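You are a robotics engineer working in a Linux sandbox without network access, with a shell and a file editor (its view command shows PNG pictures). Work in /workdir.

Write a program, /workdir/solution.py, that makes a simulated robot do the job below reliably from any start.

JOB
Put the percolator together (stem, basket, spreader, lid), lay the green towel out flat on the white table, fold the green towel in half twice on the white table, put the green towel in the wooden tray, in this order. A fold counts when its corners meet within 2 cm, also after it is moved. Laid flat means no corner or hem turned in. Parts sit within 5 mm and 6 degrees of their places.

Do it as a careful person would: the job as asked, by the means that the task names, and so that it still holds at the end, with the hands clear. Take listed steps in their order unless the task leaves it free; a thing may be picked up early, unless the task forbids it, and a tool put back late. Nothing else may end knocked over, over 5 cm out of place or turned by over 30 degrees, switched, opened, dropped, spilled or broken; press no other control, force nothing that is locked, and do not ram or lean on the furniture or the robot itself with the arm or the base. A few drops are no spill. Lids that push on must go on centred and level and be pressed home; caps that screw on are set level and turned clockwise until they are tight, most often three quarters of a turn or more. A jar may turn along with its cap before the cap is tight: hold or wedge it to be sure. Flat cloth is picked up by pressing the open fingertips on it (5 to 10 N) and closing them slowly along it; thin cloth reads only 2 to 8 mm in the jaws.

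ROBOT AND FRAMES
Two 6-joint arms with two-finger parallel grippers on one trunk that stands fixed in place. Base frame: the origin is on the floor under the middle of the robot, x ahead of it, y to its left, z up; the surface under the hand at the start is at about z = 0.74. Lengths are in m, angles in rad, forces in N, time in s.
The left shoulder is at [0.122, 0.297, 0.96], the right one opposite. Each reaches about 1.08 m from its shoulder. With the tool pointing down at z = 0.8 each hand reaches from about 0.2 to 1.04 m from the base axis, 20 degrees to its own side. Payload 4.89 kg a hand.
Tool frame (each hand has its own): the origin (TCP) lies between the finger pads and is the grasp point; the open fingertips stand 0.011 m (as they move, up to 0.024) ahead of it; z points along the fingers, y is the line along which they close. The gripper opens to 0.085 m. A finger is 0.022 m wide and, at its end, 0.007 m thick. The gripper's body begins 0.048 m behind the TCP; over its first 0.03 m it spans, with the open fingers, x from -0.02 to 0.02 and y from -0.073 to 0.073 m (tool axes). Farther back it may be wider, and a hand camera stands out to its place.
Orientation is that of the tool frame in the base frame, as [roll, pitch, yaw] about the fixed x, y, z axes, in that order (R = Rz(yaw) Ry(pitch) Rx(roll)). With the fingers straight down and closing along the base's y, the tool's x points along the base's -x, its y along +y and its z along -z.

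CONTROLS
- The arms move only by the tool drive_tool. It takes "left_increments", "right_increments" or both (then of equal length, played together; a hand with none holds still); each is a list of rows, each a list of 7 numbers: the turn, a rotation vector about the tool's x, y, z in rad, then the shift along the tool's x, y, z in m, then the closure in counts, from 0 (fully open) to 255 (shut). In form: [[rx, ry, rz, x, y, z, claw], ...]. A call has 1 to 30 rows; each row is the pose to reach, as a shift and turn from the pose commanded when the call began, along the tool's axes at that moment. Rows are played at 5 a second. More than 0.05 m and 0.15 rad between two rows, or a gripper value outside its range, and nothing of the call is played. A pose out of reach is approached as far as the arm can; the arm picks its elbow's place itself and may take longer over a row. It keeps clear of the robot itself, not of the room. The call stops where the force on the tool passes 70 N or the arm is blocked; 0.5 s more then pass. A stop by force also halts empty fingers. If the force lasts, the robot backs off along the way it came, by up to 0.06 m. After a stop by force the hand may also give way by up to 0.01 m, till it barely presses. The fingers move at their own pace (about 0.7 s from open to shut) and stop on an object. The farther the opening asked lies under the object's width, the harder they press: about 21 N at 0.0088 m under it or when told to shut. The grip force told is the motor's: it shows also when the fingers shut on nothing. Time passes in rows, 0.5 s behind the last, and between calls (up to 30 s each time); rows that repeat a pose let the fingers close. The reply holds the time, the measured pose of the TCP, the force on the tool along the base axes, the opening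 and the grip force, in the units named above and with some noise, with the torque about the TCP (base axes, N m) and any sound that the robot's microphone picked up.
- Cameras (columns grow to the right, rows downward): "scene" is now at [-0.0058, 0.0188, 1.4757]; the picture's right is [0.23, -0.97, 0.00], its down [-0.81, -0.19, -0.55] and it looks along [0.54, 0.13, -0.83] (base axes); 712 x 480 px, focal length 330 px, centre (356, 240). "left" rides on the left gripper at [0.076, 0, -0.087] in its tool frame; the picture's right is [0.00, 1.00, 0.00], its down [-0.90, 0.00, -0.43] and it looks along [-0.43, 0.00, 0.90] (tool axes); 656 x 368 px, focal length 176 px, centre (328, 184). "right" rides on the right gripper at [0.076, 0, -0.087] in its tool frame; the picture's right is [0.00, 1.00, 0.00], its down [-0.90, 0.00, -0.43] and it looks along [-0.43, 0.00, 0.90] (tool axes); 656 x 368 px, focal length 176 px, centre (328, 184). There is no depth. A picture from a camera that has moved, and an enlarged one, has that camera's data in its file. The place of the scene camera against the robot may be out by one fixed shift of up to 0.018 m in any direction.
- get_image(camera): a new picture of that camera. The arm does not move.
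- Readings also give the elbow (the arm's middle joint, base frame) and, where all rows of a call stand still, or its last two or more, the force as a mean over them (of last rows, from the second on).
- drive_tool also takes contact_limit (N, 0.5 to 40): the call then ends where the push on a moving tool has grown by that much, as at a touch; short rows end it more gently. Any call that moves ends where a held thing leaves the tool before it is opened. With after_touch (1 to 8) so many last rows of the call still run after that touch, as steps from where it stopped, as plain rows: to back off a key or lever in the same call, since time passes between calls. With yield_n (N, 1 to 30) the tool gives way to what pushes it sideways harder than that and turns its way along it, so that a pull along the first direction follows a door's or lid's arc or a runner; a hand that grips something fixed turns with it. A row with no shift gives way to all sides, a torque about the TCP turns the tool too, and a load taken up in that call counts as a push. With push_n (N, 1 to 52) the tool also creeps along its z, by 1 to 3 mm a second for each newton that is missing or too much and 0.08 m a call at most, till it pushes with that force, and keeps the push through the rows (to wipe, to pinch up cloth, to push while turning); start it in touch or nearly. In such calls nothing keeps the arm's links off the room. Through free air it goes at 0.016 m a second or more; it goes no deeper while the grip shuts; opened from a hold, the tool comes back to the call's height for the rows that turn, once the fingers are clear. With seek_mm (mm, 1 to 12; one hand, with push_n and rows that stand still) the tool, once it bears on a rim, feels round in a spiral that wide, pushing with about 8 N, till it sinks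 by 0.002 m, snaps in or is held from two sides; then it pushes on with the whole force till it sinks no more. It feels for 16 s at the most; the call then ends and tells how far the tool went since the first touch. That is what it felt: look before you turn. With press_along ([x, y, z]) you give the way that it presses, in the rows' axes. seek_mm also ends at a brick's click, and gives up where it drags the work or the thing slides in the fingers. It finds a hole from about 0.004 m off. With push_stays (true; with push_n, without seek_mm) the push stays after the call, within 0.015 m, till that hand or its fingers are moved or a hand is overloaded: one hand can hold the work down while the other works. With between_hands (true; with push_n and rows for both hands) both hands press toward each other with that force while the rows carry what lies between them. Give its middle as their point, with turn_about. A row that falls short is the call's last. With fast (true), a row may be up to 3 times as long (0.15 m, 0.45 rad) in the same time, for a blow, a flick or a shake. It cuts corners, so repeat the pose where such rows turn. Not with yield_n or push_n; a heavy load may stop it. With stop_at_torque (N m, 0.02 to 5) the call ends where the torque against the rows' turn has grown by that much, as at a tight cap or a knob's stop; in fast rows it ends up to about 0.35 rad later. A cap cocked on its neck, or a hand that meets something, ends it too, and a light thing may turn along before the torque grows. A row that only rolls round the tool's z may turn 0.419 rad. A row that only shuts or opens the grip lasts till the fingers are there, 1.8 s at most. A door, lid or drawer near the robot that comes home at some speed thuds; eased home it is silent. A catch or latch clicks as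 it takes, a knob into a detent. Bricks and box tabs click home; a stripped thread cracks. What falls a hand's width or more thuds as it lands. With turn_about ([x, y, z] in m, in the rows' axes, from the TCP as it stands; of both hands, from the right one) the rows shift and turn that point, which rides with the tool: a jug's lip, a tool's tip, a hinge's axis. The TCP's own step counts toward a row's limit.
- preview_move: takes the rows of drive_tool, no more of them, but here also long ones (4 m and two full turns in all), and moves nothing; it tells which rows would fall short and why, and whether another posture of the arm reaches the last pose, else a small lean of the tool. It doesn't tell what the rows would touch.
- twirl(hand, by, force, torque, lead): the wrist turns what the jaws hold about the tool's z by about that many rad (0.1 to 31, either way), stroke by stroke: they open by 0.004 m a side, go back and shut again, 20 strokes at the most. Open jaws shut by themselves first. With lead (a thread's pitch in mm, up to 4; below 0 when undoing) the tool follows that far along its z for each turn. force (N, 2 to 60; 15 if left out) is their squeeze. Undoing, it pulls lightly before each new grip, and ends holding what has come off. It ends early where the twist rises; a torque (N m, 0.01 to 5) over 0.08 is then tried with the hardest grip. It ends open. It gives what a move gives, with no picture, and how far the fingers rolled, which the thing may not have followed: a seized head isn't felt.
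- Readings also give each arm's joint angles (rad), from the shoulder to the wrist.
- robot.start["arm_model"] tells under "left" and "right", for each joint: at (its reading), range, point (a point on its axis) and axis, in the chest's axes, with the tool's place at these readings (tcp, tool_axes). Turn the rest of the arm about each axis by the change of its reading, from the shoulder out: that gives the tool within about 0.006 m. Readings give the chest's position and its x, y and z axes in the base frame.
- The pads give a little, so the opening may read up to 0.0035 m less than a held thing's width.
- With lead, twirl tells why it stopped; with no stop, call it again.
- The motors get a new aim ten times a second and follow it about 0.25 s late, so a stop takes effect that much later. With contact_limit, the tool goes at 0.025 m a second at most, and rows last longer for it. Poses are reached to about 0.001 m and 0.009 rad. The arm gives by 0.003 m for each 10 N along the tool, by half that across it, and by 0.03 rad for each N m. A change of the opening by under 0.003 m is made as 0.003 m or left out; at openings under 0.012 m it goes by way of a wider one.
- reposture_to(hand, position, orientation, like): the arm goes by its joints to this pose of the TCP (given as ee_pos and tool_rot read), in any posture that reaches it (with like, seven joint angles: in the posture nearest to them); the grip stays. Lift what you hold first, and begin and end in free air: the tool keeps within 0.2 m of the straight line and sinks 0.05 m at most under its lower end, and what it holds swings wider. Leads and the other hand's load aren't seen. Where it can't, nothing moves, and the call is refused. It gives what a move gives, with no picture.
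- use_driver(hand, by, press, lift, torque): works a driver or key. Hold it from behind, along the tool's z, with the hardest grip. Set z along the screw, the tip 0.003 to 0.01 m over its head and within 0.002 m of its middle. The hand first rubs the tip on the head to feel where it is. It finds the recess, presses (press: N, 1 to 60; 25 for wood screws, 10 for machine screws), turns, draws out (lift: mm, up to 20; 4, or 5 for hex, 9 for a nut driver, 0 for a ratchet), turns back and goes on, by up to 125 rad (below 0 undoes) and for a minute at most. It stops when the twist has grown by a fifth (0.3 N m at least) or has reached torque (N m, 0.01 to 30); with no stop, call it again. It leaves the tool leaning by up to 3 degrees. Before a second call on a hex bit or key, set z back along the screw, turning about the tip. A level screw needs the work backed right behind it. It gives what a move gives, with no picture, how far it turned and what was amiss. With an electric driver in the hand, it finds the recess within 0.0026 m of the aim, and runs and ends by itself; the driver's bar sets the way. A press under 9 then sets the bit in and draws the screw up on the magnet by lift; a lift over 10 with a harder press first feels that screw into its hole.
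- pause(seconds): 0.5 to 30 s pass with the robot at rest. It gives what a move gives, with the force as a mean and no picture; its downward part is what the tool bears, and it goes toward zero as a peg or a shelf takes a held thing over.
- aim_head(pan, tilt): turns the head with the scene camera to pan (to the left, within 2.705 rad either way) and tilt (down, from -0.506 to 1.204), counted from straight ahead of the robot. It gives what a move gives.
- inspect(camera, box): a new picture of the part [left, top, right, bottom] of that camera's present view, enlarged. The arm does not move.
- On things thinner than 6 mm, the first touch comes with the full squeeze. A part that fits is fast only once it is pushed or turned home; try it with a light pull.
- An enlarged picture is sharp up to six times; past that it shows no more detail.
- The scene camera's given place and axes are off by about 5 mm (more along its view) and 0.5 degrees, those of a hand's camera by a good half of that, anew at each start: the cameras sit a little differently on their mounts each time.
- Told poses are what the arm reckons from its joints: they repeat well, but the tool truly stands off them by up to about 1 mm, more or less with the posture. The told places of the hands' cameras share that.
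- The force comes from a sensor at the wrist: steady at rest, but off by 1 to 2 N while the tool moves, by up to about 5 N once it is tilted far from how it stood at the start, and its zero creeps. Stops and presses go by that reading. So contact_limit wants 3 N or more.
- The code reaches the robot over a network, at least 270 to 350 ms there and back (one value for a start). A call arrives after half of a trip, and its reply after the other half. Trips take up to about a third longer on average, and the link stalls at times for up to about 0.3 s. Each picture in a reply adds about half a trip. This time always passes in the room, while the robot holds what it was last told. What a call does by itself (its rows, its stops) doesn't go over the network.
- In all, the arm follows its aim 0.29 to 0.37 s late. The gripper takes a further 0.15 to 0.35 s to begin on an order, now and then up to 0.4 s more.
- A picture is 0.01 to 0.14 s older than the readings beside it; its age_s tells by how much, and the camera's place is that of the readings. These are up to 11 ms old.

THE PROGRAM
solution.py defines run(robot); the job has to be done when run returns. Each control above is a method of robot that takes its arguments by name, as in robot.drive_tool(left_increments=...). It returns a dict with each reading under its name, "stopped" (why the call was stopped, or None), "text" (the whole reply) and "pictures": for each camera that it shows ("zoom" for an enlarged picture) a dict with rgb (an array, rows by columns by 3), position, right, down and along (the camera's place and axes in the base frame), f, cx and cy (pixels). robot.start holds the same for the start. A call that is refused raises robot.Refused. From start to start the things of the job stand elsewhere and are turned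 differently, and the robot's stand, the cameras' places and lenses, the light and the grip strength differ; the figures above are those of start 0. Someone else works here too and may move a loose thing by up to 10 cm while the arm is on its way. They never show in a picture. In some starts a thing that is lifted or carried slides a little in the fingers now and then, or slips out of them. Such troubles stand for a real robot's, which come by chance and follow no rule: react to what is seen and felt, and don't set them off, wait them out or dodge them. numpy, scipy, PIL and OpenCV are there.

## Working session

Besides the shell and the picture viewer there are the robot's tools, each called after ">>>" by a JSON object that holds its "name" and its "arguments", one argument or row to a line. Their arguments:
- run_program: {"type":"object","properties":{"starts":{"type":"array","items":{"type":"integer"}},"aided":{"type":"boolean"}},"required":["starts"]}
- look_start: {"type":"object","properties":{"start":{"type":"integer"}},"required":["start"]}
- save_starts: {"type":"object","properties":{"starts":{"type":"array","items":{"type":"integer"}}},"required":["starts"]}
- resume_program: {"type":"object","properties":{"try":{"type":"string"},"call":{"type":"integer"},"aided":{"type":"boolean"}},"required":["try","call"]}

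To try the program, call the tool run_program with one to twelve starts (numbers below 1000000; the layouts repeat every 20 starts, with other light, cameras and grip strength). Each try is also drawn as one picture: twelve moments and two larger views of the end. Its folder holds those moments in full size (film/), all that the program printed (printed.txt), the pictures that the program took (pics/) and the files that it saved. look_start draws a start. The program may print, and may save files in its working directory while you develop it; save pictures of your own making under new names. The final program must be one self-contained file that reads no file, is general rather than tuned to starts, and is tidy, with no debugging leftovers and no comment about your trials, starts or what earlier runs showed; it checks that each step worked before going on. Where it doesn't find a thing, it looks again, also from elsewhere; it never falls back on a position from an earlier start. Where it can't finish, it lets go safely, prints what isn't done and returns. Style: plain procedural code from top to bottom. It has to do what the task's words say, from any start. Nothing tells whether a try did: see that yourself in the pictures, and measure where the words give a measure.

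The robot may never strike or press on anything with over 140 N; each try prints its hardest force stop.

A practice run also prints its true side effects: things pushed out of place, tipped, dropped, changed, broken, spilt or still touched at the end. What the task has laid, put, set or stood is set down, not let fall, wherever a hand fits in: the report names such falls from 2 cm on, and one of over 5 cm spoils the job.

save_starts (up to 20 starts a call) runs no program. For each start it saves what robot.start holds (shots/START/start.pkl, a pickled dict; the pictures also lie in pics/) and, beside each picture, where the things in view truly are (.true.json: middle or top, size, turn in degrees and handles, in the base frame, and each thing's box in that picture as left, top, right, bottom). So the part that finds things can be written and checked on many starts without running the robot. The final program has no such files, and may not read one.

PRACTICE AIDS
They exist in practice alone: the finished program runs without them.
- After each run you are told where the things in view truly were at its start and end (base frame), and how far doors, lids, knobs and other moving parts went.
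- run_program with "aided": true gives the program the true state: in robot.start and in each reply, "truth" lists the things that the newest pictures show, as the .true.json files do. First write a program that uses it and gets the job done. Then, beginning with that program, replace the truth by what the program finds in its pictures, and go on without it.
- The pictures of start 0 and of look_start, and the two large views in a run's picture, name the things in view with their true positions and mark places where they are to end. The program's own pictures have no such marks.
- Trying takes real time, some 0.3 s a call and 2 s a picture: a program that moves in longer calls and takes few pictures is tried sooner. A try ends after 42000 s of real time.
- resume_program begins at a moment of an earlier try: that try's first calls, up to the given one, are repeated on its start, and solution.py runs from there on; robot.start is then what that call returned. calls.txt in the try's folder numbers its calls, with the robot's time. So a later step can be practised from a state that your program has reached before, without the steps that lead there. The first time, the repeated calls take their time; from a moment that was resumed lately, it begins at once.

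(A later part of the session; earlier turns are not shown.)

View /workdir/tmp/a.png

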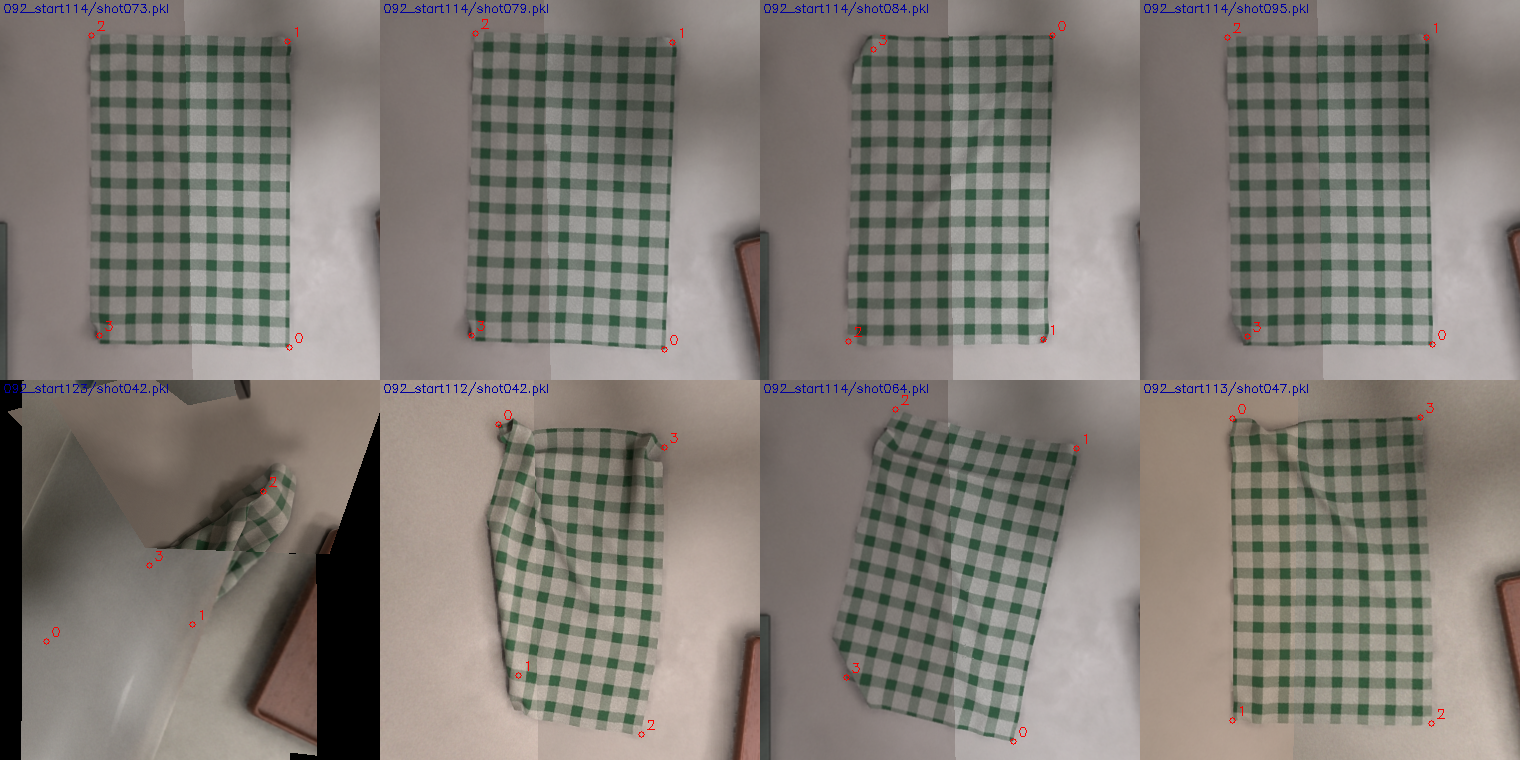

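```bash
cd /workdir && ls && wc -l src/* && cat src/a_motion.py src/e_cloth_moves.py
```

```text
dev
pics
runs
shots
solution.py
src
start0
tmp
   252 src/a_motion.py
   260 src/b_seeing.py
   274 src/c_percolator.py
   113 src/c_stem.py
   157 src/d_cloth_seeing.py
   280 src/e_cloth_moves.py
    82 src/e_hems.py
   213 src/f_flatten.py
   228 src/g_fold.py
    51 src/z_run.py
  1910 total
"""Puts the percolator together, lays the green towel flat, folds it twice and puts it in the tray.

A hand's pose is [x, y, z, yaw, lean x, lean y]: at yaw 0 the jaws close along y and the camera stands
on the robot's side; the lean is the way and the angle that the fingertips swing from straight down.
"""
import math
import re

import cv2
import numpy as np
from scipy.optimize import least_squares
from scipy.signal import fftconvolve
from scipy.spatial.distance import cdist
from scipy.spatial.transform import Rotation as Rot

HANDS = ('left', 'right')
SIDE = {'left': 1, 'right': -1}
TABLE = 0.74
FLIP = np.diag([-1.0, 1.0, -1.0])
UP = np.array([0.0, 0.0, 1.0])
QUARTER = math.pi / 2
CORNERS = np.array([[-1, -1], [1, -1], [1, 1], [-1, 1]])

S = {}  # the robot, its last readings, the poses last asked for, and what has been found


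class Unfinished(Exception):
    """A step could not be done."""


# ---------------------------------------------------------------- geometry

def unit(v):
    return np.asarray(v, float) / max(np.linalg.norm(v), 1e-9)


def wrap(a):
    return (a + np.pi) % (2 * np.pi) - np.pi


def heading(a):
    return np.array([math.cos(a), math.sin(a)])


def bearing(v):
    return math.atan2(v[1], v[0])


def perp(v):
    return np.array([-v[1], v[0]])


def apart(a, b):
    return float(np.linalg.norm(np.asarray(a) - b))


def pose(xy, z, yaw=0.0, lean=(0.0, 0.0)):
    return np.array([xy[0], xy[1], z, yaw, lean[0], lean[1]], float)


def axes(q):
    return cv2.Rodrigues(np.array([q[5], -q[4], 0]))[0] @ cv2.Rodrigues(q[3] * UP)[0] @ FLIP


def pose_of(position, R, near_yaw):
    sideways = np.hypot(R[0, 2], R[1, 2])
    lean = R[:2, 2] * math.atan2(sideways, -R[2, 2]) / max(sideways, 1e-9)
    level = Rot.from_rotvec([-lean[1], lean[0], 0]).as_matrix() @ R @ FLIP
    return np.array([*position, near_yaw + wrap(bearing(level[:, 0]) - near_yaw), *lean])


def shifted(q, d):
    return q + np.pad(np.asarray(d, float), (0, 6 - len(d)))


def at_height(q, z):
    return shifted(q, [0, 0, z - q[2]])


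def inset(box, xy):
    """How far points lie inside a rectangle; below zero outside it."""
    u = heading(box['turn'])
    d = np.asarray(xy) - box['at']
    return np.minimum(box['size'][0] / 2 - np.abs(d @ u), box['size'][1] / 2 - np.abs(d @ perp(u)))


# ---------------------------------------------------------------- the arms' bodies

def arm_points(hand, q):
    """The arm's base, the forearm's end, the wrist's two bends, and the bearing of the arm's plane."""
    base = np.array([0.06, 0.42 * SIDE[hand], 0.96])
    z = axes(q)[:, 2]
    wrist = q[:3] - 0.242 * z
    d = wrist - base
    swing = bearing(d) + SIDE[hand] * math.asin(min(1, 0.1333 / np.hypot(d[0], d[1])))
    n = np.append(perp(heading(swing)), 0)
    bend = wrist - 0.0997 * unit(np.cross(z, n))
    return base, bend + SIDE[hand] * 0.1333 * n, bend, wrist, swing


def body(hand, q):
    """The arm at this pose as a set of balls: their centres and radii."""
    base, end, bend, wrist, swing = arm_points(hand, q)
    n, d, far = np.append(perp(heading(swing)), 0), unit(end - base), apart(end, base)
    along = (far ** 2 + 0.425 ** 2 - 0.392 ** 2) / (2 * far)
    up = np.cross(d, n)
    elbow = base + along * d + math.sqrt(max(0.425 ** 2 - along ** 2, 0)) * up * np.sign(up[2])
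    inner, p, (x, y, z) = -SIDE[hand] * n, q[:3], axes(q).T
    links = [(base + 0.138 * inner, elbow + 0.138 * inner, 0.062), (elbow + 0.138 * inner, elbow, 0.062),
             (elbow, end, 0.045), (end - 0.02 * inner, bend, 0.045), (bend, wrist, 0.045),
             (wrist - 0.02 * z, p - 0.09 * z, 0.045), (p - 0.06 * z - 0.045 * y, p - 0.06 * z + 0.045 * y, 0.028),
             (p - 0.04 * z, p + 0.01 * z, 0.016), (p - 0.11 * z, p - 0.09 * z + 0.08 * x, 0.02)]
    t = np.linspace(0, 1, 12)[:, None]
    return np.concatenate([a + t * (b - a) for a, b, _ in links]), np.repeat([r for _, _, r in links], len(t))


def room(hand, q):
    """The least of the arm's margins at this pose: to the walls, the table, the tray, the finished percolator, the chest, its own base and its joints' ends."""
    base, end, bend, wrist, swing = arm_points(hand, q)
    centres, radii = body(hand, q)
    u = heading(S['table']['turn'])
    along_edges = (centres[:, :2] - S['table']['at']) @ np.array([u, perp(u)]).T
    walls = (S['table']['size'] / 2 + 0.005 - along_edges - radii[:, None]).min()
    near = apart(wrist[:2], base[:2]) - np.interp(q[2], [0.8, 0.95], [0.275, 0.225])
    pot = off_pot(centres, radii, 0.07, 0.165) if S.get('assembled') else 1.0
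    table = min(bend[2], wrist[2]) - TABLE - 0.08
    tray = (np.hypot(np.minimum(inset(S['tray'], centres[:, :2]), 0), np.maximum(centres[:, 2] - TRAY_RIM, 0)) - radii)[radii >= 0.02].min()
    chest = (np.hypot(np.maximum(centres[24:, 0] - 0.15, 0), np.maximum(np.abs(centres[24:, 1]) - 0.17, 0)) - radii[24:]).min()
    roll = q[3] - swing + wrap(bearing((bend - wrist) @ axes(q)) - q[3] + swing)
    return min(walls, table, tray, pot, chest, near, 0.82 - apart(end, base), 0.2 * (3.05 - abs(roll)))


def off_pot(centres, radii, radius, height):
    beside, over = np.linalg.norm(centres[:, :2] - S['pot'][:2], axis=1) - radius, centres[:, 2] - S['pot'][2] - height
    return (np.hypot(np.maximum(over, 0), np.maximum(beside, 0)) - radii).min()


def margin(poses):
    """The least room of the hands given, and of their arms to each other."""
    (a, ra), (b, rb) = [body(h, poses.get(h, S['asked'][h])) for h in HANDS]
    between = (cdist(a, b) - ra[:, None] - rb).min() - 0.008
    return min(between, *(room(h, q) for h, q in poses.items()))


def room_beside(hand, q):
    return margin({hand: q})


def within_reach(hand, q, free=room):
    """The nearest pose at the same height that leaves the arm room."""
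    for r in np.arange(0, 0.4, 0.015):
        q_best = max((shifted(q, r * heading(a)) for a in np.arange(8 if r else 1) * np.pi / 4), key=lambda p: free(hand, p))
        if free(hand, q_best) >= 0.02:
            break
    return q_best


# ---------------------------------------------------------------- moving

def measured(hand):
    r = S['last']
    R = Rot.from_euler('xyz', r[hand + '_tool_rot']).as_matrix()
    return pose_of(r[hand + '_ee_pos'], R, -SIDE[hand] * r[hand + '_joint angles'][0])


def here(hand):
    return S['asked'][hand].copy()


def opening(hand):
    return S['last'][hand + '_gripper_width']


def fingertips(width):
    """How far the fingertips stand ahead of the TCP at this opening."""
    return math.sqrt(0.0572 ** 2 - (width / 2 - 0.005) ** 2) - 0.0327


def rows_for(q0, path):
    R0 = axes(q0)
    return [[*map(float, Rot.from_matrix(R0.T @ axes(q)).as_rotvec()), *map(float, R0.T @ (q[:3] - q0[:3])),
             float(np.clip(255 * (1 - width / 0.0853), 0, 255))] for q, width in path]


def play(paths, again=3, **options):
    """Plays a list of (pose, opening) for each hand given. True if they all arrived."""
    n = max(len(path) for path in paths.values())
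    paths = {h: path + path[-1:] * (n - len(path)) for h, path in paths.items()}
    for i in range(0, n, 30):
        part = {h: path[i:i + 30] for h, path in paths.items()}
        S['last'] = S['robot'].drive_tool(**{h + '_increments': rows_for(here(h), part[h]) for h in part}, **options)
        arrived = not S['last']['stopped']
        for h in part:
            q, S['width'][h] = part[h][-1][0].copy(), part[h][-1][1]
            m = measured(h)
            off, turned = apart(m[:3], q[:3]), np.abs(m[3:] - q[3:]).max()
            arrived = arrived and (off < 0.01 or 'push_n' in options) and turned < 0.06
            if S['last']['stopped'] or 'push_n' in options or off > 0.002:
                q[:3] = m[:3]
            if turned > 0.02:
                q[3:] = m[3:]
            S['asked'][h] = q
        if not arrived:
            dbg('  stopped:', (S['last']['stopped'] or 'short ' + ' '.join(l for l in S['last']['text'].split('\n') if not l.startswith(('left_', 'right_', 'clock', 'chest', 'head', 'left joints', 'right joints'))))[:150], off, turned)
            lost = re.search(r'row (\d+) \((left|right) hand\).* left the tool', S['last']['stopped'] or '')
            if lost and again and S.get('assembled') and has_cloth(lost[2]):  # cloth has only settled in the jaws
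                return play({h: path[i + int(lost[1]) - 1:] for h, path in paths.items()}, again - 1, **options)
            return False
    return True


def move(goals, width=None, step=0.045, turn=0.13, hold=0, **options):
    """Moves each hand given through its pose or poses, all hands in step. True if they arrived."""
    goals = {h: np.atleast_2d(g) for h, g in goals.items()}
    now, paths = {h: here(h) for h in goals}, {h: [] for h in goals}
    for k in range(max(len(g) for g in goals.values())):
        way = {h: g[min(k, len(g) - 1)] - now[h] for h, g in goals.items()}
        n = max(1, *(math.ceil(max(np.linalg.norm(d[:3]) / step, np.linalg.norm(d[3:]) / turn) - 1e-6) for d in way.values()))
        for h in goals:
            paths[h] += [(now[h] + way[h] * j / n, S['width'][h] if width is None else width) for j in range(1, n + 1)]
            now[h] = now[h] + way[h]
    return play({h: path + path[-1:] * hold for h, path in paths.items()}, **options)


def travel(hand, q, over, **options):
    """Goes to a pose by way of this height at least."""
    q0 = here(hand)
    return move({hand: [at_height(q0, max(q0[2], over)), at_height(q, max(q[2], over)), q]}, **options)


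def set_jaws(hand, width):
    move({hand: here(hand)}, width=width, hold=1)


def parking(hand):
    return within_reach(hand, pose((0.42, 0.45 * SIDE[hand]), 1.05, -SIDE[hand] * QUARTER / 2))


def park(hand):
    travel(hand, parking(hand), 1.0, width=0.085)


def begin(robot):
    S.update(robot=robot, last=robot.start, lens={}, mount={h: np.zeros(6) for h in HANDS})
    S['asked'] = {h: measured(h) for h in HANDS}
    S['width'] = {h: opening(h) for h in HANDS}
    for h in HANDS:
        pic, q = robot.start['pictures'][h], measured(h)
        R = axes(q)
        S['lens'][h] = dict(pic, position=R.T @ (pic['position'] - q[:3]), **{k: R.T @ pic[k] for k in ('right', 'down', 'along')})




# ---------------------------------------------------------------- handling cloth
# A hold tells how the cloth is carried: 'way' is the bearing along which it would be laid down, with the cloth
# trailing behind; 'hands' gives each hand's distance to the left of that line, and its yaw counted from it.

SHUT = fingertips(0)


def pointing(xy, height, yaw, lean):
    """The pose with the shut fingertips this high over a point."""
    q = pose(xy, TABLE + height, yaw, lean)
    return shifted(q, -SHUT * axes(q)[:, 2])


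def reaching(hand, xy, height, yaw, most=1.3):
    """The pose with the shut fingertips this high over a point, leaning no more than the arm needs."""
    outward, best = unit(xy - np.array([0.06, 0.42 * SIDE[hand]])), (-9, None)
    for lean in np.arange(0, most + 0.01, 0.13):
        q = pointing(xy, height, yaw, lean * outward * (1 if apart(xy, [0.06, 0.42 * SIDE[hand]]) > 0.45 else -1))
        best = max(best, (room(hand, q), q), key=lambda b: b[0])
        if best[0] >= 0.025:
            break
    return best[1]


def tip(hand):
    return here(hand)[:3] + SHUT * axes(here(hand))[:, 2]


def holding(hold, middle, height, way, most=1.3):
    """The hands' poses in a hold, as far as their wrists can roll."""
    poses = {}
    for h, (beside, yaw) in hold['hands'].items():
        xy = middle + beside * perp(heading(way))
        swing = arm_points(h, pose(xy, TABLE))[4]
        poses[h] = reaching(h, xy, height, np.clip(way + yaw, swing - 2.85, swing + 2.85) if abs(way + yaw - swing) < 3.7 else way + yaw, most)
    return poses


def present_hold(hands, way):
    middle = np.mean([tip(h)[:2] for h in hands], 0)
    return {'way': way, 'middle': middle, 'hands': {h: ((tip(h)[:2] - middle) @ perp(heading(way)), here(h)[3] - way) for h in hands}}


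def reverse(hold):
    return dict(hold, way=hold['way'] + np.pi, hands={h: (-beside, yaw - np.pi) for h, (beside, yaw) in hold['hands'].items()})


def lay_profile(length, last):
    """Distances still to go and heights, for laying down cloth that hangs this long: it brushes the table, and is then paid out."""
    rest = (length - 0.047 - last) / 0.88
    steps = [(rest + 0.14, length + 0.02), (rest + 0.12, length), (rest + 0.06, length - 0.017), (rest, length - 0.047)]
    return steps + [(rest * t, last + 0.88 * rest * t) for t in (0.67, 0.33, 0)]


def plan_lay(holds, length, width, wish, last):
    """The best of these holds, with the way and the end point for laying cloth on the bare table, and the poses that do it.
    wish gives a further cost for the laid cloth's middle and way."""
    profile, options = lay_profile(length, last), []
    widest = max(width, *(2 * abs(beside) for beside, _ in holds[0]['hands'].values()))
    ends = np.mgrid[0.3:0.95:0.025, -0.5:0.6:0.02].reshape(2, -1).T
    along, across = [t.reshape(-1, 1) for t in np.mgrid[0:1:9j, -0.5:0.5:7j]]
    for way in np.arange(24) * np.pi / 12:
        u = heading(way)
        clear = clear_of_things(ends[:, None] + across * width * perp(u) + (0.035 - along * (length + 0.035)) * u).min(1)
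        swept = ends[:, None] + across * widest * perp(u) - along * profile[0][0] * u
        off = np.minimum(np.linalg.norm(swept - S['pot'][:2], axis=2) - 0.1, inset(S['table'], swept) - 0.01).min(1)
        cost = 30 * np.maximum(0, 0.025 - clear) + 30 * np.maximum(0, -off) + 2 * np.maximum(0, -clear_of_things(swept).min(1)) + wish(ends - length / 2 * u, way)
        for hold in holds:
            turn = wrap(way - hold['way'])
            options += [(cost[k] + 0.03 * abs(turn), hold, hold['way'] + turn, ends[k]) for k in np.argsort(cost)[:60:4]]
    best = (np.inf,)
    for cost, hold, way, end in sorted(options, key=lambda o: o[0]):
        if cost >= best[0]:
            break
        start, keys = end - profile[0][0] * heading(way), []
        steps = [(end - s * heading(way), height, way, 1.3 if s else 0.53) for s, height in profile]
        steps[:0] = [(hold['middle'] + t * (start - hold['middle']), profile[0][1], hold['way'] + t * (way - hold['way'])) for t in (0.2, 0.4, 0.6, 0.8)]
        for step in steps[::-1]:
            keys.insert(0, holding(hold, *step))
            cost += 30 * max(0, 0.02 - margin(keys[0])) + (0.02 if keys[1:] else 0.5) * max(np.hypot(*q[4:]) for q in keys[0].values())
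            if cost >= best[0]:
                break
        else:
            best = (cost, keys, end, way)
    return best


def bring(goals, width=0.085):
    """Takes empty hands to their poses, together or one after the other, whichever keeps them clear. True if they arrived."""
    def worst(legs):
        now, least = dict(S['asked']), 0.015
        for leg in legs:
            least = min(least, *(margin({**now, **{h: now[h] + t * (q - now[h]) for h, q in leg.items()}}) for t in np.arange(1, 8) / 8))
            now.update(leg)
        return least
    low = {h: at_height(here(h), TABLE + 0.12) for h in goals if here(h)[2] < TABLE + 0.12}
    if low:
        move(low)
    high, rest = [{h: at_height(q, max(q[2], 1.0)) for h, q in poses.items()} for poses in (goals, {h: here(h) for h in goals})]
    aside, routes = {h: parking(h) for h in goals}, [[goals], [rest, high, goals]]
    for steps in ([high, high], [aside, high, high], [aside, aside, high, high]):
        routes += [[rest] + [{h: step[h]} for h, step in zip(2 * order, steps) if h in goals] + [goals] for order in (HANDS, HANDS[::-1])]
    route = next((legs for legs in routes if worst(legs) >= 0.015), None) or max(routes, key=worst)
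    now, keys = {h: here(h) for h in goals}, []
    for leg in route:
        keys.append(now := {**now, **leg})
    return worst(route) > -0.008 and follow(keys, width=width)


def pinch(hand, q, width, force, floor=TABLE):
    """Presses the open fingertips on the cloth and closes them slowly along it."""
    if move({hand: [at_height(q, floor + 0.07), at_height(q, floor + fingertips(width) + 0.005)]}, width=width, step=0.025):
        move({hand: here(hand)}, hold=4, push_n=min(force, 8))
        for _ in range(4):
            if play({hand: [(here(hand), w) for w in (*np.arange(width, 0.019, -0.0065), 0.016)]}, push_n=force):
                break
            width = opening(hand)
        for _ in range(2):
            if move({hand: here(hand)}, width=0.0, push_n=force):
                break
    dbg_pinched([hand])


def has_cloth(*hands):
    return all(0.0012 < opening(h) < 0.025 for h in hands)


def open_out(ways, width):
    """Lets go just over the table, each hand giving way so that its pleat opens toward that side."""
    play({h: [(jaws_over(pointing(tip(h)[:2] + 0.3 * w * way, 0.002 + 0.008 * np.hypot(*here(h)[4:]), here(h)[3], here(h)[4:]), w, UP), w) for w in np.linspace(0, width, 6)]
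          for h, way in ways.items()})
    move({h: shifted(here(h), 0.08 * UP) for h in ways})


def jaws_over(q, width, kept=1.0):
    """For a leaning hand, the pose with the jaws this wide that keeps the lower fingertip, along the kept axes, where it is with them shut."""
    _, y, z = axes(q).T
    return shifted(q, kept * (width / 2 * y * np.sign(y[2]) + (SHUT - fingertips(width)) * z))


def slip_off(hand):
    """Opens a leaning hand, and draws its lower finger out from under the cloth."""
    play({hand: [(jaws_over(here(hand), w), w) for w in (0, 0.015, 0.03, 0.03)]})
    move({hand: [shifted(here(hand), [*(-s * unit(here(hand)[4:])), z]) for s, z in ((0.035, 0.012), (0.05, 0.08))]}, step=0.015)


def follow(keys, **options):
    return move({h: [key[h] for key in keys] for h in keys[0]}, **options)


def lay(holds, length, width, wish, last):
    """Lifts the held cloth till it hangs, carries it to a free place and lays it down. Gives the way it was laid, or None."""
    cost, keys, end, way = plan_lay(holds, length, width, wish, last)
    dbg('  lay', cost, 'end', end, 'way', way, 'margin', min(margin(key) for key in keys))
    if min(margin(key) for key in keys) > 0 and follow(keys[:5], step=0.035, turn=0.1, hold=4) and has_cloth(*keys[0]):
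        dbg_scene('hanging')
        if follow(keys[5:], step=0.025, turn=0.1, hold=1) and has_cloth(*keys[0]):
            dbg_scene('laid')
            return way
    return None


def put_down(hands=HANDS):
    """Lowers whatever these hands hold onto the table and lets go."""
    hands = [h for h in hands if S['width'][h] < 0.012]
    if hands:
        low = {h: reaching(h, tip(h)[:2], 0.02 + 0.03 * (clear_of_things(tip(h)[:2]) < 0.04), here(h)[3]) for h in hands}
        move(next((key for key in ({h: q + t * (here(h) - q) for h, q in low.items()} for t in np.arange(0, 1, 0.1)) if margin(key) > 0), {h: here(h) for h in hands}), step=0.03)
        move({h: here(h) for h in hands}, width=0.05, hold=2)
        move({h: shifted(here(h), 0.1 * UP) for h in hands})


def stretch(hold):
    """Draws the two hands apart till the cloth between them is taut. Gives the hold as it then is."""
    def spread(span):
        return dict(hold, hands={h: (math.copysign(span / 2, beside), yaw) for h, (beside, yaw) in hold['hands'].items()})
    span = apart(tip('left')[:2], tip('right')[:2])
    spots = [(S['middle'] + [dx, 0], hold['way'] + turn) for turn in np.radians(np.arange(-90, 91, 15)) for dx in (0, -0.05, 0.05)]

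    def cost(middle, way):
        steps = [(span, hold['middle'] + t * (middle - hold['middle']), hold['way'] + t * (way - hold['way'])) for t in (0.5, 1)] + [(0.53, middle, way)]
        return abs(way - hold['way']) + apart(middle, S['middle']) + 100 * sum(max(0, 0.025 - margin(holding(spread(d), m, 0.2, w, 0.4))) for d, m, w in steps)
    middle, way = min(spots, key=lambda spot: cost(*spot))
    keys = [holding(hold, hold['middle'] + t * (middle - hold['middle']), height, hold['way'] + t * (way - hold['way']), 0.4) for t, height in ((0, 0.1), (0.5, 0.2), (1, 0.2))]
    if min(margin(key) for key in keys) < -0.005 or not follow(keys, step=0.03, turn=0.1, hold=2):
        return hold, 0.0
    dbg_scene('slack')
    move(holding(spread(0.55), middle, 0.2, way, 0.4), step=0.005, contact_limit=3)
    span = apart(tip('left')[:2], tip('right')[:2])
    dbg('  taut', span, S['last']['left_force'], S['last']['right_force'], '%.4f %.4f' % (opening('left'), opening('right')))
    dbg_scene('taut')
    return dict(spread(span - 0.012), middle=middle, way=way), span


def placed(point, stop):
    """Where a point, given in a rectangle's own axes, lies with the rectangle at [x, y, turn]."""
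    return stop[:2] + np.asarray(point) @ np.array([heading(stop[2]), perp(heading(stop[2]))])


def between(stops):
    """A way through these stops, [x, y, turn] each, in short steps."""
    steps = [np.linspace(a, b, math.ceil(max(apart(a[:2], b[:2]) / 0.06, abs(a[2] - b[2]) / 0.16, 0.1)) + 1)[1:] for a, b in zip(stops, stops[1:])]
    return np.concatenate([stops[:1], *steps])


def push_along(keys, width):
    """Presses the fingertips lightly on the cloth and takes it along through these poses. True if they got there."""
    if min(margin(key) for key in keys) < 0 or not bring({h: at_height(q, TABLE + 0.08) for h, q in keys[0].items()}, width):
        return False
    move({h: shifted(q, 0.005 * UP) for h, q in keys[0].items()}, step=0.02)
    arrived = move({h: here(h) for h in keys[0]}, hold=4, push_n=4)
    arrived = arrived and follow([{h: at_height(q, here(h)[2]) for h, q in key.items()} for key in keys[1:]], step=0.015, turn=0.08, hold=1, push_n=4)
    move({h: shifted(here(h), 0.06 * UP) for h in keys[0]})
    return arrived


def slide(box, stops, keep_in, lead=0.0):
    """Slides flat cloth through these stops under the fingertips of both hands, which stand about this far ahead of its middle. True if it got there."""
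    path, options = between(np.array([[*box['at'], box['turn']], *stops])), []
    ahead = lead * heading(bearing(path[-1] - path[0]) - box['turn']) * [1, 0]
    for middle in np.mgrid[-0.12:0.13:0.03, -0.09:0.1:0.03].reshape(2, -1).T:
        for half in (r * heading(a) for r in (0.08, 0.1, 0.13, 0.16) for a in np.arange(16) * np.pi / 8):
            if np.all(np.abs(middle) + np.abs(half) < box['size'] / 2 - keep_in):
                options += [(1.5 * apart(middle, ahead) - np.linalg.norm(half) + 0.01 * abs(yaw), middle, half, yaw) for yaw in (0, -QUARTER)]
    best, level = (np.inf,), (path[:, 2].min() + path[:, 2].max()) / 2
    for cost, middle, half, yaw in sorted(options, key=lambda o: o[0]):
        keys = [{h: pose(placed(middle + SIDE[h] * half, stop), TABLE + SHUT + 0.001, stop[2] - level + SIDE[h] * yaw) for h in HANDS} for stop in path]
        for key in keys[-1:] + keys[::3] + keys[1::3] + keys[2::3]:
            if cost < best[0]:
                cost += 30 * max(0, 0.015 - margin(key), *(0.03 - inset(S['table'], q[:2]) for q in key.values())) + 5 * max(0, 0.08 + key['right'][1] - key['left'][1])
        best = min(best, (cost, keys), key=lambda b: b[0])
    cost, keys = best
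    dbg('  slide', cost, path[0], *stops, 'hands', *[keys[0][h][:4] for h in HANDS])
    return push_along(keys, 0.0)


def shift(box, at, turn, keep_in):
    """Slides flat cloth to a place and turn, turning it where it has room. Gives its rectangle, or None."""
    rim = np.concatenate([rectangle(box['size'])[0][::12, :2], box['size'] / 2 * CORNERS])

    def cost(spot):
        swept = np.array([placed(rim, stop) for stop in between(np.array([[*box['at'], box['turn']], [*spot, box['turn']], [*spot, turn], [*at, turn]]))])
        return apart(spot, box['at']) + apart(spot, at) + 30 * np.maximum(0, 0.012 - clear_of_things(swept)).max(1).sum()
    spot = min((S['middle'] * [0, 1] + d for d in np.mgrid[0.5:0.79:0.02, -0.06:0.061:0.01].reshape(2, -1).T), key=cost)
    turns = np.linspace(box['turn'], turn, 2 + (abs(turn - box['turn']) > 1.9))
    for step in turns[1:]:
        if not slide(box, [[*spot, box['turn']], [*spot, step]] + [[*at, turn]] * int(step == turns[-1]), keep_in):
            return None
        box = dict(box, at=spot, turn=step)
    return dict(box, at=np.array(at))


def other(hand):
    return HANDS[hand == 'left']


def still_there(hand, cloth, xy):
    """Whether the cloth under the hand still lies as it did in the map."""
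    now = dye_map([picture(hand, np.append(xy, TABLE), 0.1)])
    patch = xy + np.mgrid[-0.06:0.06:41j, -0.06:0.06:41j].T
    seen = (dye_at(now, patch, 'known') > 0.99) & (dye_at(cloth, patch, 'known') > 0.99)
    new = dye_at(now, patch)[seen]
    alike = max((new * old).sum() / (0.5 * (new * new + old * old).sum() + 1e-6) for old in (dye_at(cloth, patch + d)[seen] for d in 0.003 * np.mgrid[-1:2, -1:2].reshape(2, -1).T))
    dbg('  still there', alike, seen.mean())
    return alike > 0.75


def take_hold(hand, q, cloth=None):
    """Pinches at this pose; with a map, only if the cloth still lies so. True if the hand then holds cloth."""
    if not bring({hand: at_height(q, TABLE + 0.11)}) or cloth and not still_there(hand, cloth, q[:2]):
        return False
    for width, force in ((0.045, 7), (0.06, 10)):
        pinch(hand, q, width, force)
        move({hand: shifted(here(hand), 0.012 * UP)})
        if has_cloth(hand):
            return True
        set_jaws(hand, width)
    return False
```

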